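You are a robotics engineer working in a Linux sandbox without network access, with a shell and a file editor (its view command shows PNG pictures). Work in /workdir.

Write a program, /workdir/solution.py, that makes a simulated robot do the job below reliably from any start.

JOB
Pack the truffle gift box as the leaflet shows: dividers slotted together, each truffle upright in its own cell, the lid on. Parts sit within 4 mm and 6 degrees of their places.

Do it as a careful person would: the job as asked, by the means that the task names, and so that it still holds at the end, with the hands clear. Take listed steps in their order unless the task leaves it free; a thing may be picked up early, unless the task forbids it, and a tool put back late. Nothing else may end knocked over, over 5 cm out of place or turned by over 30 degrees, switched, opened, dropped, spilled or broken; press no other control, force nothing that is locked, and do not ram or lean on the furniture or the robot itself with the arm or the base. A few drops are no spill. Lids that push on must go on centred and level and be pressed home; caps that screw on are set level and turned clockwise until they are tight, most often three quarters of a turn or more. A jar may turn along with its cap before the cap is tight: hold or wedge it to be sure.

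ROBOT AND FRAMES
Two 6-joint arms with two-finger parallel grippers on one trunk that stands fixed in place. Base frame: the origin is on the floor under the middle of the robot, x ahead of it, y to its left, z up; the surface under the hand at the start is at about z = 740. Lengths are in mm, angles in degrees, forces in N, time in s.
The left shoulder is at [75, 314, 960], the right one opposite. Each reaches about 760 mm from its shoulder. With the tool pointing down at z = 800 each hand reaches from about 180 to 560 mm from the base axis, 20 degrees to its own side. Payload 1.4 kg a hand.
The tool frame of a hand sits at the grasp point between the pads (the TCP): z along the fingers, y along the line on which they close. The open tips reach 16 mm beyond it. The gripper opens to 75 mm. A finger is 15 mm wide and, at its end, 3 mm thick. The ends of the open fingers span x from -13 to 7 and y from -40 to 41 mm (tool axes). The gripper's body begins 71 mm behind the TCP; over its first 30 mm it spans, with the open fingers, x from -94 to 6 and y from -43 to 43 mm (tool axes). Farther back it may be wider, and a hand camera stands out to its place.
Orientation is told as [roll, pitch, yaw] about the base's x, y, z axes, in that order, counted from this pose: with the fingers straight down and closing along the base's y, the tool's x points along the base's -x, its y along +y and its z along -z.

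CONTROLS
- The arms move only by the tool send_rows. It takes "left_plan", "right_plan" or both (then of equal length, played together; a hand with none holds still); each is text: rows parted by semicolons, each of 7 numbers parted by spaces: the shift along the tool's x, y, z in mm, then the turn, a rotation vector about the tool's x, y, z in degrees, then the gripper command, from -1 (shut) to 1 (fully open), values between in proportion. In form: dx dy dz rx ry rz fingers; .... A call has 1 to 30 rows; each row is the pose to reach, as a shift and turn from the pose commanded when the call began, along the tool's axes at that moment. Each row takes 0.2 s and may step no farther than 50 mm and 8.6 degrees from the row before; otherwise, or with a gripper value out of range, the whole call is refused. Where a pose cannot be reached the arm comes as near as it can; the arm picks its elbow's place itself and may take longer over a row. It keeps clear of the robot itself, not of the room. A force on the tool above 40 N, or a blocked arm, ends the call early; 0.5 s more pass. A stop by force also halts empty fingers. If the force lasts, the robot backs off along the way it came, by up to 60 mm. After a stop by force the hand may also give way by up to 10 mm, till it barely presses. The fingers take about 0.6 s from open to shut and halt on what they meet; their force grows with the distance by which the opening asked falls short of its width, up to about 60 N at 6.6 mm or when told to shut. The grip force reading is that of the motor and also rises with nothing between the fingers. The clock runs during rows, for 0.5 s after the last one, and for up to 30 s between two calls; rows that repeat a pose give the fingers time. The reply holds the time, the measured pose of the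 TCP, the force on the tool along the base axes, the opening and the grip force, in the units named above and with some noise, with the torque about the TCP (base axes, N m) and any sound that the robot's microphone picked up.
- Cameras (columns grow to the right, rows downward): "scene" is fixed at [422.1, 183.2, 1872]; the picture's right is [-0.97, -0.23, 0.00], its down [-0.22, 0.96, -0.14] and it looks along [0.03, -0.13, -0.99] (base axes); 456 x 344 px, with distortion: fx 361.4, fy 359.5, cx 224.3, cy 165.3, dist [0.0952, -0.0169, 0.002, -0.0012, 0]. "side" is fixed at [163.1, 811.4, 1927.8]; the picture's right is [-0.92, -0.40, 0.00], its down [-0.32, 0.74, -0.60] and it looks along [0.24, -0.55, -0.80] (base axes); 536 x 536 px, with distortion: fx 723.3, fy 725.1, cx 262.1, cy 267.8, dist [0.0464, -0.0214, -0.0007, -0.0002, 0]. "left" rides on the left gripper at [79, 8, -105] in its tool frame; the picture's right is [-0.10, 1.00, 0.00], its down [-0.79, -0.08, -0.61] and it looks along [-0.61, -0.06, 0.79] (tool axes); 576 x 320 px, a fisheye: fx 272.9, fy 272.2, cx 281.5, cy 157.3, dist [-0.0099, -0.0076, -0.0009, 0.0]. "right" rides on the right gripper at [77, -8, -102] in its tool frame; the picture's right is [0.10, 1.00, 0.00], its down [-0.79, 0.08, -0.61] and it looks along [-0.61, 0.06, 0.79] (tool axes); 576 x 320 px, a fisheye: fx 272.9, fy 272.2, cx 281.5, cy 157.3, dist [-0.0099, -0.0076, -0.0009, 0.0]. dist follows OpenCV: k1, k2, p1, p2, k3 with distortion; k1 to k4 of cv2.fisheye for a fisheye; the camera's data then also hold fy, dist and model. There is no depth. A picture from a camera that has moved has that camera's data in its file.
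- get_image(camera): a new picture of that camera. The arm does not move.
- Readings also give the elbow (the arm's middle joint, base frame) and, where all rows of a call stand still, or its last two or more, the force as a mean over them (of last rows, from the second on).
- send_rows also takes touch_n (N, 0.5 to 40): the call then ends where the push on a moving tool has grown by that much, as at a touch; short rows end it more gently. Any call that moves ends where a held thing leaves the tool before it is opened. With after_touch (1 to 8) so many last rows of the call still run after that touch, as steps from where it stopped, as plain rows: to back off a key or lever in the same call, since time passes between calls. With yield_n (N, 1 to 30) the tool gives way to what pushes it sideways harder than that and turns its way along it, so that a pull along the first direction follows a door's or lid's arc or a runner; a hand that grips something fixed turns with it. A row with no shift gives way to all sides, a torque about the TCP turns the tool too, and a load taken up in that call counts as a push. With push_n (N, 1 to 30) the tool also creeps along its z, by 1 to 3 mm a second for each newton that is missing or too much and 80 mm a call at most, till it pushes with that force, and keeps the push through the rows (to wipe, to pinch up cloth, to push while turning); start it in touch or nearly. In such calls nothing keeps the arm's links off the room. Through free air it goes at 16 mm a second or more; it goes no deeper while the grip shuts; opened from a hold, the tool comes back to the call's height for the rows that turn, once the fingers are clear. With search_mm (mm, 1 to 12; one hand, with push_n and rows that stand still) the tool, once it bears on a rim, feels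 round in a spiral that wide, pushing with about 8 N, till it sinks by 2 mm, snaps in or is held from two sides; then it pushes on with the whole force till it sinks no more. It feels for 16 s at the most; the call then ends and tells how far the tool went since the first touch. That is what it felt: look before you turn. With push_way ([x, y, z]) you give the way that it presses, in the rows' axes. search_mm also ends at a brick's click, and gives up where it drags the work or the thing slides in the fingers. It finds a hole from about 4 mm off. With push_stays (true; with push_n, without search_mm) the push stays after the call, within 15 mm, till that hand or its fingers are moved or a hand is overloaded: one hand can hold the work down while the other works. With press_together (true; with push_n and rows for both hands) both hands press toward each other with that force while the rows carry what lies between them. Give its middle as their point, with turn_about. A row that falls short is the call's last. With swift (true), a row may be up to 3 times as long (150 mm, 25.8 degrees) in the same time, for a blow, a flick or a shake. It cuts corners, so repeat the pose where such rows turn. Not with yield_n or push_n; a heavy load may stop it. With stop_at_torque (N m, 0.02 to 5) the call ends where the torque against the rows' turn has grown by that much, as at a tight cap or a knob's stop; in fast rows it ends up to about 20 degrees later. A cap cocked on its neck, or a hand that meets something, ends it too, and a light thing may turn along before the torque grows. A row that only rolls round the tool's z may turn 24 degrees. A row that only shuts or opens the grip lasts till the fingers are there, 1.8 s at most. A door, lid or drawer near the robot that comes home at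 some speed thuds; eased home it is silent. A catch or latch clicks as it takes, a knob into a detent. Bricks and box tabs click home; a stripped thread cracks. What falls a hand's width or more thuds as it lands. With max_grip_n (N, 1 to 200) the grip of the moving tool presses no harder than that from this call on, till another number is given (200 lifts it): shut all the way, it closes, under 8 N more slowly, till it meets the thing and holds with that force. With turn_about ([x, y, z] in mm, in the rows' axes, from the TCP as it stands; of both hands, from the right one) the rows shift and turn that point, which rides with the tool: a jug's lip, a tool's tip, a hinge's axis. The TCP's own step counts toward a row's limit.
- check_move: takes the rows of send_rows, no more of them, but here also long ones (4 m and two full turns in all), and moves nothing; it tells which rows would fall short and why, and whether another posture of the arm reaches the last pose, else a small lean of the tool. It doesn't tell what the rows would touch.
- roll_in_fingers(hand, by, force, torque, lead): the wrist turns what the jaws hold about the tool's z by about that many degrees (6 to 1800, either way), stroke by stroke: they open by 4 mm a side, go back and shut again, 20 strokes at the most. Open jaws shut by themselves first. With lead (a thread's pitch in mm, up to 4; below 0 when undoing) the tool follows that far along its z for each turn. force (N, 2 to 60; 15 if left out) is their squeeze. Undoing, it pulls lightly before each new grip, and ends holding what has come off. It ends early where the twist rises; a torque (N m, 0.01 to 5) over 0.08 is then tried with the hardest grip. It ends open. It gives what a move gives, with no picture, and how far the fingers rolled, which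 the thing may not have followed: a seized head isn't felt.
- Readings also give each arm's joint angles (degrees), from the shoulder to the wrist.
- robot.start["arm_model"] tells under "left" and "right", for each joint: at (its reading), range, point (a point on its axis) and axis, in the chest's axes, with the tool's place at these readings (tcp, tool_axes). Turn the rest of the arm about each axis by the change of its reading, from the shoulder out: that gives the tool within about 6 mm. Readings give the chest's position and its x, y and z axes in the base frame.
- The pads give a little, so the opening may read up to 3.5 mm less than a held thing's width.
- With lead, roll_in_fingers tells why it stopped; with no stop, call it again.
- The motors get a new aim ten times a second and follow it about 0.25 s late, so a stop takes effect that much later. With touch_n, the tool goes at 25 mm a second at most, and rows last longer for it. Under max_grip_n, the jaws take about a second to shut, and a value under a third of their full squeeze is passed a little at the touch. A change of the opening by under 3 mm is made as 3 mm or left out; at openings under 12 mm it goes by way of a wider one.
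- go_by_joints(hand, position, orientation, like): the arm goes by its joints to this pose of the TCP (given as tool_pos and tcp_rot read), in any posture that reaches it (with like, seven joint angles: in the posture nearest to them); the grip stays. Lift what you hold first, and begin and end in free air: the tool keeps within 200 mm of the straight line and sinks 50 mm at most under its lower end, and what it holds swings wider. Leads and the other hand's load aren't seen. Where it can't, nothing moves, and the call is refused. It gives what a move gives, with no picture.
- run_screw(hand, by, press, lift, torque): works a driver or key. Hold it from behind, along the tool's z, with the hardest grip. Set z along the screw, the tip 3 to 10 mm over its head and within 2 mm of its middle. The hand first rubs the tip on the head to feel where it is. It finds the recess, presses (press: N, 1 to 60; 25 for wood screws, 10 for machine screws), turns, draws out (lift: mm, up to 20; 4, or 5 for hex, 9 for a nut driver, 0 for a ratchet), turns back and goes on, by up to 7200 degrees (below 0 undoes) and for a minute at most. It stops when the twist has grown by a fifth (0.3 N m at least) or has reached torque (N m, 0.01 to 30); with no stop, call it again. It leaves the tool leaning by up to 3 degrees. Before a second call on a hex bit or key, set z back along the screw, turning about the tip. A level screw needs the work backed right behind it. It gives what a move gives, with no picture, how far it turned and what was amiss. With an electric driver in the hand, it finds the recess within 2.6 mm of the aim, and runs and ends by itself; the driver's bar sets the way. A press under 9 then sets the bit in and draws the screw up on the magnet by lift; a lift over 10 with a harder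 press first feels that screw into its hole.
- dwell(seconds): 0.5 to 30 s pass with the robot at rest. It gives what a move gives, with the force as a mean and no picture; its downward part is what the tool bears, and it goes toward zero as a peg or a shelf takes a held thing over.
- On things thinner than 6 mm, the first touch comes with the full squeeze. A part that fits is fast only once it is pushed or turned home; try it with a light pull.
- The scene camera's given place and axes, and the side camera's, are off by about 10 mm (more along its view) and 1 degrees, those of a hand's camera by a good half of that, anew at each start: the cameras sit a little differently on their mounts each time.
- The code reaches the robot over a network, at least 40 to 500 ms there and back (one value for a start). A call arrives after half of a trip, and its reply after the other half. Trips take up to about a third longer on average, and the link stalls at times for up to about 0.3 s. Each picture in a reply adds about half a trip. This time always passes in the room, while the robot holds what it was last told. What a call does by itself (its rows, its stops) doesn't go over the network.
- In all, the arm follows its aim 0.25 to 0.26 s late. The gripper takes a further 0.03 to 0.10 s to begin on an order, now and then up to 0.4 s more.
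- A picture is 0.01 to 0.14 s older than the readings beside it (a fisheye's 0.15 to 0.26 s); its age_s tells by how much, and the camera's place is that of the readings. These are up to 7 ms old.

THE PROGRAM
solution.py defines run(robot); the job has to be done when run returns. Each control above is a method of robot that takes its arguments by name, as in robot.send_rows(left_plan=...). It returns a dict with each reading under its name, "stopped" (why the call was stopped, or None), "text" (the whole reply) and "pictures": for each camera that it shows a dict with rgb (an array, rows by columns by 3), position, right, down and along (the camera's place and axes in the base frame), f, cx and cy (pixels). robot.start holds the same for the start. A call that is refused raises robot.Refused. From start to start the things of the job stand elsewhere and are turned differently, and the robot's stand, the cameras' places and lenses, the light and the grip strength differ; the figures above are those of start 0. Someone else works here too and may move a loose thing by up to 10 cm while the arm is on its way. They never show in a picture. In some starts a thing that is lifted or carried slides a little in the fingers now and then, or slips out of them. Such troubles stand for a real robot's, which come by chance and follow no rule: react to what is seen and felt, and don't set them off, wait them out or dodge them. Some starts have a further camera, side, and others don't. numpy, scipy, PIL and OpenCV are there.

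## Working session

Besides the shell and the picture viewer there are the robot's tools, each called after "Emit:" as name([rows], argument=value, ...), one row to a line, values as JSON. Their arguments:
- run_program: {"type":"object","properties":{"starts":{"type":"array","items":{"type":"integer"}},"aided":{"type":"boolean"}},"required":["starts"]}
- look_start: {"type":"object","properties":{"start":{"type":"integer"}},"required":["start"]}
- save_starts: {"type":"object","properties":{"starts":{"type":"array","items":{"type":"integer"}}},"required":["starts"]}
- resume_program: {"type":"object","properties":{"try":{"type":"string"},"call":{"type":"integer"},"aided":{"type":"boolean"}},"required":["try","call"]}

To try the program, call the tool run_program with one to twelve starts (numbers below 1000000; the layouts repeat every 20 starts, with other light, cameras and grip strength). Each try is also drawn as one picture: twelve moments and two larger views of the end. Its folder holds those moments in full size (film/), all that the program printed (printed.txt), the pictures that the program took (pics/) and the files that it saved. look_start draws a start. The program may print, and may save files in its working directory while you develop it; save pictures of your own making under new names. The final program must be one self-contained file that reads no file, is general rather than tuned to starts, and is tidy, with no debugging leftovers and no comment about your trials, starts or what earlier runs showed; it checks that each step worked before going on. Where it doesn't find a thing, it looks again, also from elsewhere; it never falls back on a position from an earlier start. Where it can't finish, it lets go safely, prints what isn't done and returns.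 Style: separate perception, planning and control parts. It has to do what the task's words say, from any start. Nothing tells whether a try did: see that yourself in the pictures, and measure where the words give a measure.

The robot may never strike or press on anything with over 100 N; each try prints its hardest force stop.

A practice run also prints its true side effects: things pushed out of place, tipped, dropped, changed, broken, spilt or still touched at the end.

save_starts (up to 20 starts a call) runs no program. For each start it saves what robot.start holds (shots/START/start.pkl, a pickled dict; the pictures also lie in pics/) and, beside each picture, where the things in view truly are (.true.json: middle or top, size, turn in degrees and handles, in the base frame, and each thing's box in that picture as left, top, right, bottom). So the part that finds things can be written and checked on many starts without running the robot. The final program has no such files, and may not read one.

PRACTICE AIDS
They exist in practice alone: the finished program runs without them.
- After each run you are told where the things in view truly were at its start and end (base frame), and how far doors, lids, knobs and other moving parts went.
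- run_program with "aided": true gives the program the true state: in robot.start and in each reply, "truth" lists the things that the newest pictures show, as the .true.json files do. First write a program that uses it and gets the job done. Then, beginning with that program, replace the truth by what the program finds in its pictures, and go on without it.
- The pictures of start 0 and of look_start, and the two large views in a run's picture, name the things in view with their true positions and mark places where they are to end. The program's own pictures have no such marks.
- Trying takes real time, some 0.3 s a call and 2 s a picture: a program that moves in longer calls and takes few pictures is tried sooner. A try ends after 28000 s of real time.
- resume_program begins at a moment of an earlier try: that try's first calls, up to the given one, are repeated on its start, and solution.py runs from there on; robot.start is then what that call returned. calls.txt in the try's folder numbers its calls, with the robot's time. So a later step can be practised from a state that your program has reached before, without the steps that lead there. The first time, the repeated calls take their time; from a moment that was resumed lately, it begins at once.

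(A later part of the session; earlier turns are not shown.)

```bash
cd /workdir; cat src/10_geom.py src/20_kin.py src/25_shapes.py
```

```text
import copy
from functools import cached_property

import cv2
import numpy as np
from scipy.optimize import least_squares
from scipy.spatial.transform import Rotation


# ======================================================================
# Geometry: poses are 4 x 4 matrices, lengths mm, angles degrees
# ======================================================================

FINGERS_DOWN = np.diag([-1.0, 1.0, -1.0])
JOINT_AXES = np.eye(3)[[2, 1, 1, 1, 0, 2]]


def rot(vector):
    return Rotation.from_rotvec(np.radians(vector)).as_matrix()


def rot_vector(R):
    return np.degrees(Rotation.from_matrix(R).as_rotvec())


def pose(position=(0, 0, 0), R=np.eye(3)):
    T = np.zeros(np.broadcast_shapes(np.shape(position)[:-1], np.shape(R)[:-2]) + (4, 4))
    T[..., :3, :3] = R
    T[..., :3, 3] = position
    T[..., 3, 3] = 1
    return T


def shift(x=0.0, y=0.0, z=0.0):
    return pose((x, y, z))


def turn(x=0.0, y=0.0, z=0.0):
    return pose(R=rot([x, y, z]))


def twist(x):
    """The pose (or poses) for a shift and a rotation vector, six numbers in all."""
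    return pose(x[..., :3], rot(x[..., 3:6]))


def planar(x):
    """The level pose (or poses) for two shifts and a turn."""
    return twist(x[..., :3] @ np.eye(6)[[0, 1, 5]])


def untwist(T):
    return np.concatenate([T[:3, 3], rot_vector(T[:3, :3])])


def inverse(T):
    back = np.swapaxes(T[..., :3, :3], -1, -2)
    return pose(-(back @ T[..., :3, 3:])[..., 0], back)


def apply(T, points):
    points = np.asarray(points, float)
    return rotate(T, points) + (T[..., None, :3, 3] if points.ndim > 1 else T[..., :3, 3])


def difference(a, b):
    """The shift and the rotation vector that lead from pose b to pose a, along their parent's axes."""
    return np.concatenate([a[:3, 3] - b[:3, 3], rot_vector(a[:3, :3] @ b[:3, :3].T)])


def displaced(T, change):
    return pose(T[:3, 3] + change[..., :3], rot(change[..., 3:]) @ T[:3, :3])


def rotate(T, vectors):
    return vectors @ np.swapaxes(T[..., :3, :3], -1, -2)


def unit(v):
    return v / np.maximum(np.linalg.norm(v, axis=-1, keepdims=True), 1e-9)


def wrap(angle, period=360.0):
    return (angle + period / 2) % period - period / 2


def heading(T):
    """The direction of the pose's x axis on the table."""
    return np.degrees(np.arctan2(T[1, 0], T[0, 0]))


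def tilt(T):
    """The angle between the pose's z axis and the vertical."""
    return np.degrees(np.arccos(np.clip(T[2, 2], -1, 1)))


def flat_pose(x, y, z, yaw):
    return pose((x, y, z), rot([0, 0, yaw]))


def tool_pose(position, yaw=0.0, pitch=0.0, roll=0.0):
    """A tool pose whose camera looks along yaw.

    Pitch leans the fingertips away from the camera, roll to its left.
    """
    R = rot([0, 0, yaw]) @ rot([0, -pitch, 0]) @ rot([roll, 0, 0])
    return pose(position, R @ FINGERS_DOWN)




class Kinematics:
    """The arm's chain: swing, shoulder, elbow, wrist pitch, wrist roll, tool spin."""

    UPPER, FORE, WRIST = 264.0, 252.24, 74.0
    TOOL = pose((-44.0, 0.0, -166.3), FINGERS_DOWN)
    LOW = np.array([-140.0, -80.0, 12.0, -250.0, -85.0, -115.0])
    HIGH = np.array([140.0, 115.0, 158.0, -80.0, 85.0, 115.0])

    def __init__(self, side):
        self.root = np.array([60.0, 300.0 * side, 960.0])

    def frames(self, q):
        """The pose of each link at its joint, then that of the tool."""
        offsets = (self.root, (20, 0, 0), (0, 0, self.UPPER), (0, 0, self.FORE), (0, 0, -self.WRIST), (0, 0, 0))
        frames, T = [], np.eye(4)
        for k, (offset, axis) in enumerate(zip(offsets, JOINT_AXES)):
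            T = T @ pose(offset, rot(q[..., k, None] * axis))
            frames.append(T)
        return frames + [T @ self.TOOL]

    def forward(self, q):
        return self.frames(q)[-1]

    def solve(self, T):
        """The joint angles for a tool pose, and how many mm the arm has to spare."""
        wrist = T @ inverse(self.TOOL)
        x, y, z = wrist[:3, 3] - self.root
        swing = np.degrees(np.arctan2(y, x))
        pitch, roll, spin = Rotation.from_matrix(rot([0, 0, -swing]) @ wrist[:3, :3]).as_euler("YXZ", degrees=True)
        out = np.hypot(x, y) - 20 + self.WRIST * np.sin(np.radians(pitch))
        up = z + self.WRIST * np.cos(np.radians(pitch))
        span = np.hypot(out, up)
        bend = np.arccos(np.clip((span ** 2 - self.UPPER ** 2 - self.FORE ** 2) / (2 * self.UPPER * self.FORE), -1, 1))
        shoulder = np.arctan2(out, up) - np.arctan2(self.FORE * np.sin(bend), self.UPPER + self.FORE * np.cos(bend))
        shoulder, bend = np.degrees([shoulder, bend])
        return np.array([swing, shoulder, bend, pitch - shoulder - bend, roll, spin]), self.UPPER + self.FORE - span

    def loads(self, q):
        """The torques of the arm's own weight about its joints, in kg m."""
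        frames = self.frames(q)
        masses = ((1, 1.0, (0, 0, 130)), (2, 1.0, (0, 0, 125)), (3, 0.4, (0, 0, -40)), (5, 0.9, (-10, 0, -60)))
        torques = np.zeros(6)
        for link, mass, centre in masses:
            for k in range(link + 1):
                lever = apply(frames[link], centre) - frames[k][:3, 3]
                torques[k] += np.cross(lever, [0, 0, -mass]) @ rotate(frames[k], JOINT_AXES[k]) / 1000
        return torques


# ======================================================================
# The things of the job, each in its own frame: origin under its middle, x along it
# ======================================================================

TABLE_Z = 740.0
MAT_SIZE = np.array([153.5, 123.5, 8.0])       # half length, half width, height
BOX_SIZE = np.array([88.5, 67.5, 39.0])
BOX_WALL = 5.0
RIB_TOP = 27.0
CELL = 42.0
LID_SIZE = np.array([93.4, 72.7, 13.5])
LID_SKIRT = 9.0
KNOB_RADIUS, KNOB_FOOT, KNOB_TOP = 11.8, 22.0, 36.0
CARD_HEIGHT, CARD_THICKNESS = 22.0, 2.0
TRUFFLE_RADIUS, TRUFFLE_MIDDLE = 14.8, 15.2
FINGERTIP = 16.0


class Edges:
    """Sample points on edges, with each edge's direction and the way to its brighter side, if known."""

    def __init__(self, points=(), tangents=(), brighter=(0, 0, 0)):
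        self.points = np.reshape(np.asarray(points, float), (-1, 3))
        self.tangents = np.reshape(np.asarray(tangents, float), (-1, 3))
        self.brighter = np.zeros_like(self.points) + brighter

    @staticmethod
    def line(corners, spacing=3.0, brighter=(0, 0, 0)):
        edges = Edges()
        corners = np.asarray(corners, float)
        for a, b in zip(corners[:-1], corners[1:]):
            count = max(1, int(round(np.linalg.norm(b - a) / spacing)))
            shares = (np.arange(count)[:, None] + 0.5) / count
            edges += Edges(a + shares * (b - a), np.tile(unit(b - a), (count, 1)), brighter)
        return edges

    @staticmethod
    def rectangle(x, y, z, inside=0, spacing=3.0):
        """A level rectangle; inside is 1 where it is brighter within, -1 where darker."""
        edges = Edges.line([(-x, -y, z), (x, -y, z), (x, y, z), (-x, y, z), (-x, -y, z)], spacing)
        return Edges(edges.points, edges.tangents, inside * np.cross([0, 0, 1], edges.tangents))

    @staticmethod
    def circle(centre, a, b, count):
        angles = np.linspace(0, 2 * np.pi, count, endpoint=False)[:, None]
        return Edges(centre + np.cos(angles) * a + np.sin(angles) * b, unit(np.cos(angles) * b - np.sin(angles) * a))

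    def __add__(self, other):
        return Edges(np.vstack([self.points, other.points]), np.vstack([self.tangents, other.tangents]),
                     np.vstack([self.brighter, other.brighter]))

    def __getitem__(self, chosen):
        return Edges(self.points[chosen], self.tangents[chosen], self.brighter[chosen])

    def __len__(self):
        return len(self.points)

    def moved(self, T):
        return Edges(apply(T, self.points), rotate(T, self.tangents), rotate(T, self.brighter))

    def facing(self, eye):
        """The same edges, directed so that their normals in a picture point to the brighter side."""
        side = (np.cross(self.points - eye, self.tangents) * self.brighter).sum(1)
        return Edges(self.points, np.where(side[:, None] < 0, -self.tangents, self.tangents), self.brighter)

    @property
    def signed(self):
        return self.brighter.any(1)


class Shape:
    """A thing's edges, and the blocks that make up its body."""

    def __init__(self, edges, blocks):
        self.edges, self.blocks = edges, blocks

    def outline(self, eye):
        return self.edges

    def hides(self, points, eye):
        hidden = np.zeros(len(points), bool)
        ray = np.where(np.abs(points - eye) < 1e-9, 1e-9, points - eye)
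        for low, high in self.blocks:
            a, b = (np.add(low, 0.15) - eye) / ray, (np.add(high, -0.15) - eye) / ray
            enters, leaves = np.minimum(a, b).max(1), np.maximum(a, b).min(1)
            hidden |= (enters < leaves) & (enters < 1) & (leaves > 0)
        return hidden


def block(x, y, foot, top):
    return (-x, -y, foot), (x, y, top)


def uprights(x, y, foot, top, spacing=3.0):
    return sum((Edges.line([(s * x, t * y, foot), (s * x, t * y, top)], spacing) for s in (1, -1) for t in (1, -1)), Edges())


class Mat(Shape):
    def __init__(self):
        x, y, z = MAT_SIZE
        super().__init__(Edges.rectangle(x, y, z - 0.6, 1, 6), [])

    def outline(self, eye):
        outward = np.cross(self.edges.tangents, [0, 0, 1])
        near = ((eye - self.edges.points) * outward).sum(1) > 0
        return self.edges[~near] + self.edges[near].moved(shift(z=1.5 - MAT_SIZE[2]))


class Box(Shape):
    def __init__(self):
        x, y, z = BOX_SIZE
        u, v = x - BOX_WALL, y - BOX_WALL
        edges = (Edges.rectangle(x, y, z, 1) + Edges.rectangle(u, v, z, -1) + Edges.rectangle(u, v, BOX_WALL, 1, 4)
                 + Edges.rectangle(x, y, 0, -1, 5) + uprights(x, y, 0, z) + uprights(u, v, BOX_WALL, z))
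        for end in (u - 3, 3 - u):
            for middle in (CELL / 2, -CELL / 2):
                for side in (1, -1):
                    edges += Edges.line([(end, middle + 1.6 * side, h) for h in (BOX_WALL + 2, RIB_TOP - 3)], 3, (0, side, 0))
        super().__init__(edges, [((-x, -y, 0), (x, -v, z)), ((-x, v, 0), (x, y, z)), ((-x, -y, 0), (-u, y, z)),
                                 ((u, -y, 0), (x, y, z)), block(x, y, 0, BOX_WALL)])


class Divider(Shape):
    def __init__(self, length, slots, slots_up):
        self.half = length / 2
        self.slots = slots
        y, top = CARD_THICKNESS / 2, CARD_HEIGHT
        stops = np.sort([-self.half, self.half] + [slot + side for slot in slots for side in (-2.5, 2.5)]).reshape(-1, 2)
        whole = [(-self.half, self.half)]
        edges = uprights(self.half, y, 0, top, 2.5)
        for side in (y, -y):
            for a, b in stops if slots_up else whole:
                edges += Edges.line([(a, side, top), (b, side, top)], 3, (0, -side, 0))
            for a, b in whole if slots_up else stops:
                edges += Edges.line([(a, side, 0), (b, side, 0)], 4)
            for x in (slot + way for slot in slots for way in (-1.6, 1.6)):
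                edges += Edges.line([(x, side, z) for z in ((12, 20) if slots_up else (2, 10))], 2.5)
        super().__init__(edges, [block(self.half, y, 0, top)])


class Lid(Shape):
    def __init__(self):
        x, y, z = LID_SIZE
        frame, bar = 15.4, 10.0
        pane = (x - frame - bar) / 2
        edges = Edges.rectangle(x, y, z, 1) + Edges.rectangle(x, y, 0, 0, 5) + uprights(x, y, 0, z)
        for side in (1, -1):
            edges += Edges.rectangle(pane, y - frame, z).moved(shift(side * (bar + pane)))
        super().__init__(edges, [block(x, y, 0, z), block(9, 9, z, KNOB_TOP - 1)])

    def outline(self, eye):
        across = unit(np.cross(eye, [0, 0, 1])) * KNOB_RADIUS
        return sum((Edges.line([side * across + (0, 0, z) for z in (KNOB_FOOT, KNOB_TOP - 3)], 2) for side in (1, -1)), self.edges)


class Truffle(Shape):
    CENTRE = np.array([0, 0, TRUFFLE_MIDDLE])

    def __init__(self):
        super().__init__(Edges(), [])

    def outline(self, eye):
        ray = self.CENTRE - eye
        share = TRUFFLE_RADIUS / np.linalg.norm(ray)
        a = unit(np.cross(ray, [0.01, 0.02, 1])) * TRUFFLE_RADIUS * np.sqrt(1 - share ** 2)
        rim = Edges.circle(self.CENTRE - ray * share ** 2, a, np.cross(a, unit(ray)), 44)
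        return rim[rim.points[:, 2] > TRUFFLE_MIDDLE - 1]

    def hides(self, points, eye):
        ray = points - eye
        along = np.clip(((self.CENTRE - eye) * ray).sum(1) / (ray * ray).sum(1), 0, 1)
        return np.linalg.norm(eye + along[:, None] * ray - self.CENTRE, axis=1) < TRUFFLE_RADIUS - 0.2


MAT, BOX, LID, TRUFFLE = Mat(), Box(), Lid(), Truffle()
LONG_DIVIDER = Divider(166.0, (-CELL, 0.0, CELL), slots_up=True)
SHORT_DIVIDER = Divider(122.0, (-CELL / 2, CELL / 2), slots_up=False)


def visible_edges(parts, eye, others=()):
    """The edges of the parts, (shape, pose) each, that neither they nor the others hide from the eye."""
    edges = sum((shape.outline(apply(inverse(T), eye)).moved(T) for shape, T in parts), Edges())
    for shape, T in list(parts) + list(others):
        back = inverse(T)
        edges = edges[~shape.hides(apply(back, edges.points), apply(back, eye))]
    return edges.facing(eye)


def finger_edges(opening):
    """The fingers' outline as their camera sees it, in the tool frame."""
    lines = [[(6, 2.3, 16), (6, 0.7, 16)], [(6, 3.2, 14.5), (6.3, 7.2, -9.7)], [(6.4, 8, -12.6), (6.7, 17.7, -37)]]
    if opening > 30:
        lines.append([(-10, 0.15, 12.5), (-43, 1.75, -26.8)])
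    return sum((Edges.line([(x, side * (y + opening / 2), z) for x, y, z in line], 1.6)
                for line in lines for side in (1, -1)), Edges())


def hand_hulls(opening):
    """Convex pieces that cover the gripper, in the tool frame."""
    knuckle = [(6.4, 0, -11), (6.4, 7.5, -11), (-30, 1, -11), (-30, 7.5, -11)]
    pieces = [knuckle + [(6, 0, 16), (6, 3, 16), (-7, 0, 16), (-7, 3, 16)],
              knuckle + [(7, 0, -70), (7, 27, -58), (7, 27, -72), (-80, 3, -70), (-80, 25, -72), (-54, 2, -40)]]
    hulls = [[(x, side * (y + opening / 2), z) for x, y, z in piece] for piece in pieces for side in (1, -1)]
    return hulls + [[(x, y, z) for x in (8, -40, -94) for y in (-46, -15, 15, 46) for z in (-66, -100)]]
```

```bash
cd /workdir; cat src/30_view.py src/35_fit.py src/40_find.py
```

```text
def warmth(colours):
    """Near 0 for grey things, about 0.2 for wood, more for gold card."""
    return (colours[..., 0] - colours[..., 2]) / (colours.sum(-1) + 30)


class View:
    """One picture with its lens; points are given in the camera's frame."""

    BINS = 24

    def __init__(self, picture):
        self.rgb = np.asarray(picture["rgb"])
        self.height, self.width = self.rgb.shape[:2]
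        self.focal = np.array([picture["f"], picture.get("fy", picture["f"])])
        self.centre = np.array([picture["cx"], picture["cy"]])
        self.dist = np.concatenate([np.asarray(picture.get("dist", []), float), np.zeros(5)])
        self.fisheye = picture.get("model") == "fisheye"
        axes = np.array([picture["right"], picture["down"], picture["along"]]).T
        self.pose = pose(picture["position"], Rotation.from_matrix(axes).as_matrix())
        self.image = cv2.GaussianBlur(self.rgb.astype(np.float32), (0, 0), 0.6)
        self.free = np.zeros(self.rgb.shape[:2], np.uint8)
        self.free[3:-3, 3:-3] = 1
        if self.fisheye:
            rows, columns = np.mgrid[:self.height, :self.width]
            self.free[np.hypot(columns - self.centre[0], rows - self.centre[1]) > 1.02 * self.focal[0]] = 0
        self._responses = {}

    @cached_property
    def tinted(self):
        """The same view with grey things bright and wood dark, whatever the light."""
        view = copy.copy(self)
        view.image = np.repeat(np.clip(170 - 450 * warmth(self.image), 20, 230)[..., None], 3, 2)
        view._responses = {}
        return view

    def _distort(self, x, y):
        k = self.dist
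        r2 = x * x + y * y
        if self.fisheye:
            gain = 1 + r2 * (k[0] + r2 * (k[1] + r2 * (k[2] + r2 * k[3])))
            return x * gain, y * gain
        r2 = np.minimum(r2, 1.5)
        gain = 1 + r2 * (k[0] + r2 * (k[1] + r2 * k[4]))
        return (x * gain + 2 * k[2] * x * y + k[3] * (r2 + 2 * x * x),
                y * gain + k[2] * (r2 + 2 * y * y) + 2 * k[3] * x * y)

    def pixels(self, points):
        x, y, z = points[..., 0], points[..., 1], points[..., 2]
        if self.fisheye:
            r = np.maximum(np.hypot(x, y), 1e-6)
            scale = np.minimum(np.arctan2(r, z), 1.6) / r
        else:
            scale = 1 / np.maximum(z, 1.0)
        return np.stack(self._distort(x * scale, y * scale), -1) * self.focal + self.centre

    def rays(self, pixels):
        goal = (np.asarray(pixels, float) - self.centre) / self.focal
        p = goal.copy()
        for _ in range(8):
            p += goal - np.stack(self._distort(p[..., 0], p[..., 1]), -1)
        if not self.fisheye:
            return unit(np.concatenate([p, np.ones_like(p[..., :1])], -1))
        angle = np.linalg.norm(p, axis=-1, keepdims=True)
        return np.concatenate([unit(p) * np.sin(angle), np.cos(angle)], -1)

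    def outline(self, points, tangents):
        """The pixels of edge points and the edges' normals in the picture."""
        at = self.pixels(points)
        along = unit(self.pixels(points + 0.5 * tangents) - at)
        return at, np.stack([-along[..., 1], along[..., 0]], -1)

    def _indices(self, at):
        return (np.clip(np.rint(at[..., 1]).astype(int), 0, self.height - 1),
                np.clip(np.rint(at[..., 0]).astype(int), 0, self.width - 1))

    def shows(self, at):
        return self.free[self._indices(at)] > 0

    def hide(self, corners, margin):
        """Leaves the convex hull of these points out of all later searches."""
        hull = cv2.convexHull(np.rint(self.pixels(corners)).astype(np.int32))
        cv2.fillConvexPoly(self.free, hull, 0)
        cv2.polylines(self.free, [hull], True, 0, 2 * margin + 1)
        self._responses = {}

    def colours(self, at):
        flat = np.asarray(at, np.float32).reshape(-1, at.shape[-2], 2)
        found = cv2.remap(self.image, flat, None, cv2.INTER_LINEAR, borderMode=cv2.BORDER_REPLICATE)
        return found.reshape(at.shape[:-1] + (3,))

    def edge_response(self, at, normals, signed, blur):
        """How clearly an edge with this normal passes within some pixels of each place, 0 to 1."""
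        if blur not in self._responses:
            self._responses[blur] = self._response_maps(blur)
        maps, rows, columns = self._responses[blur], *self._indices(at)
        if blur > 3:
            rows, columns = rows // 2, columns // 2
        bins = np.rint(np.arctan2(normals[..., 1], normals[..., 0]) * self.BINS / (2 * np.pi)).astype(int)
        reverse = maps[(bins + self.BINS // 2) % self.BINS, rows, columns]
        return np.maximum(maps[bins % self.BINS, rows, columns], np.where(signed, 0.3, 1.0) * reverse)

    def _response_maps(self, blur):
        if 0 not in self._responses:
            smooth = cv2.GaussianBlur(self.image, (0, 0), 0.7)
            level = cv2.GaussianBlur(smooth.mean(2), (0, 0), 2)[..., None] + 25
            gx = cv2.Sobel(smooth, -1, 1, 0, scale=1 / 8) / level
            gy = cv2.Sobel(smooth, -1, 0, 1, scale=1 / 8) / level
            xx, xy, yy = (gx * gx).sum(2), (gx * gy).sum(2), (gy * gy).sum(2)
            strength = (xx + yy) / (xx + yy + 0.045 ** 2) * self.free
            direction = 0.5 * np.arctan2(2 * xy, xx - yy)
            direction += np.pi * (gx.sum(2) * np.cos(direction) + gy.sum(2) * np.sin(direction) < 0)
            angles = np.arange(self.BINS, dtype=np.float32) * np.float32(2 * np.pi / self.BINS)
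            self._responses[0] = strength * np.exp(16 * (np.cos(direction - angles[:, None, None]) - 1))
        maps = self._responses[0]
        if blur > 3:
            maps = np.maximum.reduce([maps[:, i:i + self.height - 1:2, j:j + self.width - 1:2] for i in (0, 1) for j in (0, 1)])
            maps, blur = np.pad(maps, ((0, 0), (0, 1), (0, 1))), blur // 2
        disc = cv2.getStructuringElement(cv2.MORPH_ELLIPSE, (2 * (blur // 2) + 1,) * 2)
        return np.array([cv2.GaussianBlur(cv2.dilate(m, disc), (0, 0), 0.6 * blur) for m in maps])

    def edges_near(self, at, normals, signed, reach, count=4):
        """The offsets along the normals and the strengths of the clearest edges within reach."""
        steps = np.arange(-reach - 1.5, reach + 1.6, 0.5)
        line = at[:, None] + steps[:, None] * normals[:, None]
        along = np.stack([normals[:, 1], -normals[:, 0]], -1)[:, None]
        profile = sum(self.colours(line + d * along) for d in (-1.5, -0.5, 0.5, 1.5)) / 4
        rise = profile[:, 4:] + profile[:, 3:-1] - profile[:, 1:-3] - profile[:, :-4]
        slope = np.linalg.norm(rise, axis=2) / (3 * (profile.mean((1, 2))[:, None] + 25))
        before, here, after = slope[:, :-2], slope[:, 1:-1], slope[:, 2:]
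        peak = (here > before) & (here >= after) & self.shows(line[:, 3:-3])
        peak &= ~signed[:, None] | (rise[:, 1:-1] @ (0.45, 0.45, 0.1) > 0)
        offsets = steps[3:-3] + 0.25 * (after - before) / np.maximum(2 * here - before - after, 1e-9)
        strength = np.where(peak, here, 0.0)
        best = np.argsort(-strength, 1)[:, :count]
        strength = np.take_along_axis(strength, best, 1)
        return np.where(strength > 0, np.take_along_axis(offsets, best, 1), 0.0), strength


class Fit:
    """Fits parameters so that modelled edges fall on the edges in pictures.

    A sight is (view, edges, placer): placer(x) gives the edges' pose in the
    view's camera frame. spread holds the prior standard deviations of x round zero.
    """

    def __init__(self, sights, spread):
        self.sights = [sight for sight in sights if len(sight[1])]
        self.spread = np.asarray(spread, float)
        self.x = np.zeros(len(self.spread))
        self.covariance = np.diag(self.spread ** 2)
        self.shown = self.matched = [np.zeros(0, bool) for _ in self.sights]

    def _outlines(self, x, stride=1):
        outlines = []
        for view, edges, placer in self.sights:
            T = placer(x)
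            outlines.append(view.outline(apply(T, edges.points[::stride]), rotate(T, edges.tangents[::stride])))
        return outlines

    def _jacobian(self, at, normals):
        nudged = self.x + 0.01 * np.eye(len(self.x))
        pixels = np.concatenate([view.pixels(apply(placer(nudged), edges.points))
                                 for view, edges, placer in self.sights], 1)
        return ((pixels - at) * normals).sum(2).T / 0.01

    def _scores(self, xs, blur, stride):
        responses = [view.edge_response(at, normals, edges.signed[::stride], blur)
                     for (view, edges, _), (at, normals) in zip(self.sights, self._outlines(xs, stride))]
        return np.concatenate(responses, -1).mean(-1) - 0.002 * ((xs / self.spread) ** 2).sum(-1)

    def search(self, draws=2000, blurs=(12, 8, 4, 2), finalists=6):
        """Finds the parameters from afar: random draws that narrow in, then a fit of the best."""
        if not self.sights:
            return self
        random = np.random.default_rng(0)
        stride = max(1, sum(len(edges) for _, edges, _ in self.sights) // 130)
        xs = random.normal(size=(draws, len(self.x))) * self.spread * 1.2
        xs[0] = self.x
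        at, normals = (np.vstack(part) for part in zip(*self._outlines(self.x)))
        jacobian = self._jacobian(at, normals)
        stiffness = jacobian.T @ jacobian / len(at)
        for blur in blurs:
            best = self._distinct(xs, self._scores(xs, blur, stride), stiffness, blur / 3, 40)
            steps = np.linalg.inv(stiffness * 9 / blur ** 2 + np.diag(6 / self.spread ** 2))
            xs = np.repeat(best, 30, 0)
            xs = np.vstack([best, xs + random.normal(size=xs.shape) @ np.linalg.cholesky(steps).T])
        results = []
        for x in [self.x, *self._distinct(xs, self._scores(xs, blurs[-1], stride), stiffness, 2.5, finalists)]:
            self.x = x
            self.refine((5, 3, 2))
            results.append((self.weights.sum() - 0.5 * ((self.x / self.spread) ** 2).sum(), self.x))
        self.x = max(results, key=lambda result: result[0])[1]
        return self.refine((2, 2))

    @staticmethod
    def _distinct(xs, scores, stiffness, gap, count):
        """The best of xs that lie at least gap pixels from each other."""
        xs, chosen = xs[np.argsort(-scores)], []
        while len(xs) and len(chosen) < count:
            chosen.append(xs[0])
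            away = xs - xs[0]
            xs = xs[((away @ stiffness) * away).sum(1) > gap ** 2]
        return np.array(chosen)

    def refine(self, reaches=(6, 4, 2.5, 2)):
        for reach in reaches if self.sights else ():
            self._step(reach)
        return self

    def _step(self, reach):
        outlines = self._outlines(self.x)
        self.shown = [view.shows(at) for (view, _, _), (at, _) in zip(self.sights, outlines)]
        found = [view.edges_near(at, normals, edges.signed, reach)
                 for (view, edges, _), (at, normals) in zip(self.sights, outlines)]
        at, normals = (np.vstack(part) for part in zip(*outlines))
        offsets, strengths = (np.vstack(part) for part in zip(*found))
        clear = strengths ** 2 / (strengths ** 2 + 0.04 ** 2) * np.concatenate(self.shown)[:, None]
        jacobian = self._jacobian(at, normals)
        prior = np.diag(self.spread ** -2.0)
        step = np.zeros(len(self.x))
        rows = np.arange(len(at))
        for width in np.geomspace(0.6 * reach, max(0.25 * reach, 0.8), 5):
            misses = offsets - (jacobian @ step)[:, None]
            weights = clear / (1 + (misses / width) ** 2) ** 2
            chosen = weights.argmax(1)
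            weight = weights[rows, chosen] / max(width, 1.0) ** 2
            information = jacobian.T @ (jacobian * weight[:, None]) + prior
            step = np.linalg.solve(information, jacobian.T @ (weight * offsets[rows, chosen]) - prior @ self.x)
        self.x = self.x + step
        self.covariance = np.linalg.inv(information)
        self.weights = weights[rows, chosen]
        good = (np.abs(offsets[rows, chosen] - jacobian @ step) < 1.0) & (clear[rows, chosen] > 0.2)
        self.matched = np.split(good, np.cumsum([len(s) for s in self.shown])[:-1])

    @property
    def support(self):
        """The share of the visible model edges that the pictures confirm."""
        return sum(m.sum() for m in self.matched) / max(10, sum(s.sum() for s in self.shown))

    @property
    def quality(self):
        """How clear and close the matched edges are, over all modelled ones, 0 to 1."""
        return self.weights.mean() if self.sights else 0.0

    @property
    def deviation(self):
        return np.sqrt(np.diag(self.covariance))


def sweep(view, shape, z, xs, ys, yaws, count):
    """The level poses on a grid where the shape's outline agrees best with the picture."""
    back = inverse(view.pose)
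    edges = visible_edges([(shape, np.eye(4))], np.array([0.3, 0.2, view.pose[2, 3] - z]))
    edges = edges[::max(1, len(edges) // 70)]
    places = np.stack(np.meshgrid(xs, ys, [z]), -1).reshape(-1, 3)
    scores = []
    for yaw in yaws:
        T = back @ pose(places, rot([0, 0, yaw]))
        at, normals = view.outline(apply(T, edges.points), rotate(T, edges.tangents))
        scores.append(view.edge_response(at, normals, edges.signed, 4).mean(-1))
    scores, found = np.array(scores), []
    for _ in range(count):
        i, k = np.unravel_index(scores.argmax(), scores.shape)
        found.append(flat_pose(*places[k], yaws[i]))
        near = np.linalg.norm(places - places[k], axis=1) < 25
        scores[np.ix_(np.abs(wrap(yaws - yaws[i], 180)) < 20, near)] = -1
    return found


def find_from_afar(view, shape, z):
    """Likely poses of a large thing in a fixed camera's picture, as (quality, pose), the best first."""
    view = view.tinted if shape is MAT else view
    back, found = inverse(view.pose), []
    for guess in sweep(view, shape, z, np.arange(280, 760, 12.0), np.arange(-540, 541, 12.0), np.arange(-90, 90, 7.5), 16):
        edges = visible_edges([(shape, np.eye(4))], apply(inverse(guess), view.pose[:3, 3]))
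        fit = Fit([(view, edges, lambda x: back @ guess @ planar(x) @ pose(x[..., 3:] * (0, 0, 1)))], (8, 8, 5, 10))
        fit.refine((4, 3, 2, 1.5))
        found.append((fit.quality, guess @ planar(fit.x)))
    return sorted(found, key=lambda item: -item[0])


def apart(a, b):
    return np.linalg.norm(a[:2, 3] - b[:2, 3])


def overview(view):
    """The poses of the box, the lid and the left and right mat; None for what doesn't show."""
    def best(candidates, least, allowed):
        return next((T for quality, T in candidates if quality > least and allowed(T)), None)

    mats = find_from_afar(view, MAT, TABLE_Z)
    lid = best(find_from_afar(view, LID, TABLE_Z + MAT_SIZE[2]), 0.55, lambda T: True)
    found = {"left": best(mats, 0.55, lambda T: T[1, 3] > 100), "right": best(mats, 0.55, lambda T: T[1, 3] < -100), "lid": lid}
    found["box"] = best(find_from_afar(view, BOX, TABLE_Z), 0.22,
                        lambda T: all(other is None or apart(T, other) > 130 for other in found.values()))
    return found
```

```bash
cd /workdir; cat src/45_eye.py src/60_arm.py dev/dbg.py dev/e4.py dev/lib.py dev/mk.sh
```

```text
class Thing:
    """A loose part; place is its pose on the site where it stands."""

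    def __init__(self, kind, shape, place):
        self.kind, self.shape, self.place = kind, shape, place


class Site:
    """A mat or the box, with the things that stand on or in it."""

    def __init__(self, shape, where):
        self.shape, self.pose, self.things = shape, where, []

    def parts(self, without=None):
        return [(thing.shape, thing.place) for thing in self.things if thing is not without]

    def sights(self, view, eye, placer, others=(), without=None):
        own, things = [(self.shape, np.eye(4))], self.parts(without)
        if self.shape is not MAT:
            return [(view, visible_edges(own + things, eye, others), placer)]
        return [(view.tinted, visible_edges(own, eye, things + list(others)), placer),
                (view, visible_edges(things, eye, others), placer)]


class Eye:
    """The camera on one hand. What it sees of a site also corrects that hand's height and lean."""

    def __init__(self, robot, arm):
        self.robot, self.arm = robot, arm
        start = robot.start["pictures"][arm.hand]
        self.mount = inverse(arm.read_pose) @ View(start).pose
        self.sightings = []

    def picture(self):
        return View(self.robot.get_image(camera=self.arm.hand)["pictures"][self.arm.hand])

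    def fit_mount(self, shots):
        """Finds how the camera sits from pictures of the fingers, (view, opening) each."""
        back = inverse(self.mount)
        fit = Fit([(view, finger_edges(opening), lambda x: twist(x) @ back) for view, opening in shots],
                  (4, 4, 8, 0.6, 0.6, 0.6)).search()
        note("mount", self.arm.hand, fit.support, fit.x)
        if fit.support > 0.7:
            self.mount = inverse(twist(fit.x) @ back)
        return fit.support > 0.7

    def view(self):
        view = self.picture()
        for hull in hand_hulls(self.arm.opening):
            view.hide(apply(inverse(self.mount), hull), 3)
        view.pose = self.arm.pose @ self.mount
        return view

    def locate(self, site, view, spread=(4, 1.5, 3, 0.8), held=(), without=None, least=0.55):
        """Fits the site to the view; spread is (shift, turn) of the site and (height, lean) of the hand.

        held lists what is in the hand, as (shape, pose in the tool frame).
        """
        hand, back, start = self.arm.pose, inverse(self.mount), site.pose

        def change(x):
            return x[..., 3:] @ np.eye(6)[[2, 3, 4]]

        def placer(x):
            return back @ inverse(displaced(hand, change(x))) @ start @ planar(x)

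        x = np.zeros(6)
        for attempt in range(2):
            camera = inverse(placer(x))
            others = [(shape, camera @ back @ T) for shape, T in held]
            fit = Fit(site.sights(view, camera[:3, 3], placer, others, without), np.array(spread)[[0, 0, 1, 2, 3, 3]])
            fit.x = x
            x = (fit.refine((3, 2)) if attempt else fit.search(draws=int(np.clip(150 * spread[0], 800, 6000)))).x
        note("locate", self.arm.hand, type(site.shape).__name__, fit.support, x, fit=fit)
        if fit.support < least:
            return False
        site.pose = start @ planar(x)
        self.arm.correct(change(x))
        view.pose = self.arm.pose @ self.mount
        return True

    def learn(self, site):
        """Refits the arm's errors to all sightings of a site that stood still, the one just located too."""
        self.sightings.append((self.arm.read_pose, inverse(self.arm.pose) @ site.pose))
        arm, start = self.arm, site.pose

        def misfit(x):
            arm.set_errors(x[:3], x[3:6])
            hands = [arm.true_pose(read) for read, _ in self.sightings]
            seen = [start @ planar(x[6:]) @ inverse(relative) for _, relative in self.sightings]
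            drift = np.mean([hand[:3, 3] - read[:3, 3] for hand, (read, _) in zip(hands, self.sightings)], 0)
            return np.concatenate([difference(a, b) / (1, 1, 2, 0.4, 0.4, 0.4) for a, b in zip(hands, seen)]
                                  + [x[:3] / 4, drift / (1, 1, 10)])

        x = least_squares(misfit, np.zeros(9), diff_step=None, x_scale=(1, 1, 1, 3, 3, 3, 3, 3, 1), ftol=1e-4).x
        note("learn", arm.hand, x, np.abs(misfit(x)).max())
        misfit(x)
        site.pose = start @ planar(x[6:])


# ======================================================================
# Control
# ======================================================================

class Trouble(Exception):
    """A step that could not be done."""


class Arm:
    """One arm. Callers give true poses; the readings differ from them by errors that the eye finds."""

    OPEN = 74.8

    def __init__(self, robot, hand):
        self.robot, self.hand = robot, hand
        self.side = 1 if hand == "left" else -1
        self.chain = Kinematics(self.side)
        self.set_errors(np.zeros(3), np.zeros(3))
        self._take(robot.start)
        self.aim = self.read_pose
        self.asked_opening = self.OPEN

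    def _take(self, reply):
        turned = Rotation.from_euler("xyz", reply[self.hand + "_tcp_rot"], degrees=True).as_matrix()
        self.read_pose = pose(reply[self.hand + "_tool_pos"], turned @ FINGERS_DOWN)
        self.opening = reply[self.hand + "_gripper_width"]
        self.force = np.array(reply[self.hand + "_ft_force"])
        self.reply = reply

    def set_errors(self, wrist, drift):
        self.offsets = np.concatenate([np.zeros(3), wrist])
        self.drift, self.lean = np.array(drift, float), np.eye(3)

    def correct(self, change):
        self.drift = self.drift + change[:3]
        self.lean = rot(change[3:]) @ self.lean

    def true_pose(self, read):
        T = self.chain.forward(self.chain.solve(read)[0] + self.offsets)
        return pose(T[:3, 3] + self.drift, self.lean @ T[:3, :3])

    def joints_for(self, T):
        q, spare = self.chain.solve(pose(T[:3, 3] - self.drift, self.lean.T @ T[:3, :3]))
        return q - self.offsets, spare

    def reaches(self, T, spare=3.0):
        q, left = self.joints_for(T)
        return left >= spare and bool(np.all((q > self.chain.LOW) & (q < self.chain.HIGH)))

    @property
    def pose(self):
        return self.true_pose(self.read_pose)

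    def swing_to(self, goal):
        """A long move through free air, by the joints."""
        read = self.chain.forward(self.joints_for(goal)[0])
        angles = Rotation.from_matrix(read[:3, :3] @ FINGERS_DOWN).as_euler("xyz", degrees=True)
        self._take(self.robot.go_by_joints(hand=self.hand, position=read[:3, 3].tolist(), orientation=angles.tolist()))
        self.aim = read if np.linalg.norm(difference(read, self.read_pose)) < 10 else self.read_pose

    def _path(self, goals, step):
        """Joint angles, row by row: the tool goes straight while the wrist turns evenly."""
        here, path = self.true_pose(self.aim), []
        for goal in goals:
            start, end = self.joints_for(here)[0], self.joints_for(goal)[0]
            change = difference(goal, here)
            turning = max(np.linalg.norm(change[3:]), abs(end[5] + end[0] - start[5] - start[0]))
            count = int(np.ceil(max(np.linalg.norm(change[:3]) / step, turning / min(6.0, step / 2.5), 0.5)))
            for share in np.arange(1, count + 1) / count:
                R = self.true_pose(self.chain.forward(start + share * (end - start)))[:3, :3]
                path.append(self.chain.forward(self.joints_for(pose(here[:3, 3] + share * change[:3], R))[0]))
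            here = goal
        return path

    def move(self, *goals, step=35.0, opening=None, rest=2, touching=False, **options):
        """Goes through the goals; False if the arm was stopped or didn't get there."""
        path = self._path(goals, step) or [self.aim]
        path += [path[-1]] * rest
        if opening is not None:
            self.asked_opening = opening
        while path:
            part, path = path[:28], path[28:]
            fingers = np.clip(2 * self.asked_opening / self.OPEN - 1, -1, 1)
            rows = [" ".join("%.3f" % v for v in (*untwist(inverse(self.aim) @ T), fingers)) for T in part]
            self._take(self.robot.send_rows(**{self.hand + "_plan": "; ".join(rows)}, **options))
            self.aim = part[-1]
            miss = difference(self.read_pose, self.aim)
            note("move", self.hand, self.pose[:3, 3], miss, self.force, self.opening, self.reply["stopped"])
            if self.reply["stopped"] or np.linalg.norm(miss[:3]) > 20 or np.linalg.norm(miss[3:]) > 8:
                note("text", self.reply["text"])
                self.aim = self.read_pose
                return False
        if goals and not touching:
            self.aim = displaced(self.aim, 0.5 * miss)
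        return True

    def settle(self, goal, within=0.7, tries=4):
        """Goes to the goal and works off what the joints' friction leaves."""
        for _ in range(tries):
            arrived = self.move(goal, step=15.0, rest=1)
            miss = difference(self.pose, goal)
            if not arrived or (np.linalg.norm(miss[:3]) < within and np.linalg.norm(miss[3:]) < 0.6 * within):
                break
        return arrived

    def fingers(self, opening, rest=3, **options):
        return self.move(opening=opening, rest=rest, **options)


import pickle, time
np.set_printoptions(precision=2, suppress=True, linewidth=200)
LOG = []; T0 = time.time(); STATE = {'n': 0, 'truth': None, 'pic': None}


def note(tag, *args, fit=None):
    print('%4d %4.0f %s' % (STATE['n'], time.time() - T0, tag), *['%.2f' % a if isinstance(a, float) else a for a in args], flush=True)
    if fit is not None and fit.sights:
        im = cv2.resize(fit.sights[0][0].rgb[..., ::-1], None, fx=2, fy=2, interpolation=cv2.INTER_CUBIC)
        for (view, _, _), (at, _), shown, good in zip(fit.sights, fit._outlines(fit.x), fit.shown, fit.matched):
            if view.rgb is not fit.sights[0][0].rgb: continue
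            for u, g in zip(at[shown], good[shown]):
                x, y = np.rint(u * 2 + .5).astype(int); im[y, x] = (0, 255, 0) if g else (0, 0, 255)
        STATE['k'] = STATE.get('k', 0) + 1
        cv2.imwrite('fit_%03d_%03d_%s.jpg' % (STATE['n'], STATE['k'], tag), im[::-1, ::-1], [1, 93, cv2.IMWRITE_JPEG_SAMPLING_FACTOR, cv2.IMWRITE_JPEG_SAMPLING_FACTOR_444])


class Spy:
    def __init__(s, robot): s.robot = robot; s.start = robot.start; s.Refused = robot.Refused; s.last = robot.start

    def __getattr__(s, name):
        def call(**kw):
            STATE['n'] += 1
            r = getattr(s.robot, name)(**kw)
            if r.get('truth'): STATE['truth'] = r['truth']
            if name == 'get_image':
                LOG.append(dict(n=STATE['n'], cam=kw['camera'], pic=r['pictures'][kw['camera']], truth=r.get('truth'),
                                read={k: v for k, v in s.last.items() if k not in ('pictures', 'truth', 'text')},
                                state={k: copy.deepcopy(f()) for k, f in WATCH.items()}))
            else: s.last = r
            return r
        return call


WATCH = {}


def watch(eyes):
    for h, e in eyes.items():
        WATCH[h] = lambda e=e: dict(mount=e.mount, pose=e.arm.pose, offsets=e.arm.offsets, drift=e.arm.drift, lean=e.arm.lean)


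def run(robot):
    try: main(Spy(robot))
    finally: pickle.dump(LOG, open('log.pkl', 'wb'))


def bearing(arm, point):
    return np.degrees(np.arctan2(*(point[:2] - arm.chain.root[:2])[::-1]))


def main(robot):
    arms = {h: Arm(robot, h) for h in ('left', 'right')}
    eyes = {h: Eye(robot, a) for h, a in arms.items()}; watch(eyes)
    park = {h: tool_pose((290, 300 * a.side, 860), 0, 0) for h, a in arms.items()}
    for h in ('right', 'left'):
        a = arms[h]; a.swing_to(park[h]); shots = []
        for w in (20, 45, 74.8):
            a.fingers(w); shots.append((eyes[h].picture(), a.opening))
        eyes[h].fit_mount(shots)
    o = overview(View(robot.get_image(camera='scene')['pictures']['scene'])); note('overview', {k: v is not None and v[:3, 3] for k, v in o.items()})
    for h, a in arms.items():
        e = eyes[h]; mat = Site(MAT, o[h]); first = True
        for ahead, aside, yaw, pitch in ((-110, 0, 0, 10), (-80, 50, -45, 10), (-10, 0, 0, 22), (50, 0, 0, 42), (-80, -50, 45, 10)):
            b = bearing(a, mat.pose[:3, 3])
            a.move(flat_pose(*mat.pose[:2, 3], 865, b) @ tool_pose((ahead, aside, 0), yaw, pitch))
            v = e.view()
            if e.locate(mat, v, (15, 4, 8, 3) if first else (8, 2, 4, 1.5), least=.45): e.learn(mat); first = False
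        note('mat', mat.pose[:3, 3], heading(mat.pose))
        box = Site(BOX, o['box'])
        for ahead, yaw, pitch, z in ((-50, 0, 20, 860), (0, 0, 30, 820)):
            b = bearing(a, box.pose[:3, 3])
            a.move(flat_pose(*box.pose[:2, 3], z, b) @ tool_pose((ahead, 0, 0), yaw, pitch))
            e.locate(box, e.view(), (20, 3, 4, 1) if ahead else (4, 1.5, 3, .8), least=.4); note('box', box.pose[:3, 3], heading(box.pose))
        a.move(shift(z=50) @ a.pose, park[h])
import glob,pickle,json,sys
_src=''.join(open(f).read() for f in sorted(glob.glob('/workdir/src/*.py')))
open('/tmp/_all.py','w').write(_src)
exec(compile(_src,'/tmp/_all.py','exec'))
np.set_printoptions(precision=2,suppress=True,linewidth=170)
def load(s): return pickle.load(open(f'/workdir/shots/{s}/start.pkl','rb'))
def from_rpy(a): return Rotation.from_euler('xyz',a,degrees=True).as_matrix()@FINGERS_DOWN
def read_pose(d,h): return pose(d[h+'_tool_pos'],from_rpy(d[h+'_tcp_rot']))
def draw(view,pts,sc=2,cols=None,crop=None):
    im=cv2.resize(view.rgb[...,::-1],None,fx=sc,fy=sc,interpolation=cv2.INTER_CUBIC)
    if not isinstance(pts,list): pts=[pts]
    for k,P in enumerate(pts):
        c=(cols or [(0,255,0),(255,0,255),(255,255,0),(0,0,255),(255,0,0)])[k%5]
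        for u in view.pixels(P):
            x,y=np.rint((u+.5)*sc-.5).astype(int)
            if 0<=x<im.shape[1] and 0<=y<im.shape[0]: im[y:y+1+(sc>2),x:x+1+(sc>2)]=c
    if view.fisheye: im=im[::-1,::-1].copy()
    if crop: im=im[int(crop[1]*sc):int(crop[3]*sc),int(crop[0]*sc):int(crop[2]*sc)]
    return im
def sheet(ims,cols,out='/tmp/a.png'):
    H=max(i.shape[0] for i in ims);W=max(i.shape[1] for i in ims)
    ims=[cv2.copyMakeBorder(i,0,H-i.shape[0],0,W-i.shape[1],0) for i in ims]
    while len(ims)%cols: ims.append(ims[0]*0)
    cv2.imwrite(out,np.vstack([np.hstack(ims[i:i+cols]) for i in range(0,len(ims),cols)]))
class ShapeFit(Fit):
    """place(x)-> list of Edges in camera frames; for identification only"""
    def __init__(s,views,place,spread):
        Fit.__init__(s,[(v,None,None) for v in views],spread);s.place=place;s.views=views
    def _outlines(s,x,stride=1): return [v.outline(e.points,e.tangents) for v,e in zip(s.views,s.place(x))]
    def _jacobian(s,at,normals):
        return np.stack([((np.vstack([v.pixels(e.points) for v,e in zip(s.views,s.place(s.x+0.01*d))])-at)*normals).sum(1)/0.01 for d in np.eye(len(s.x))],1)
NOM={'left':pose([79,7.8,-105],rot([-28.37,-31.35,91.73])),'right':pose([79,-7.8,-104.2],rot([-30.53,-27.72,81.08]))}
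def note(*a,**k): pass
cd /workdir; cat src/*.py dev/dbg.py dev/$1.py > solution.py; python -c "import ast;ast.parse(open('solution.py').read())"
```

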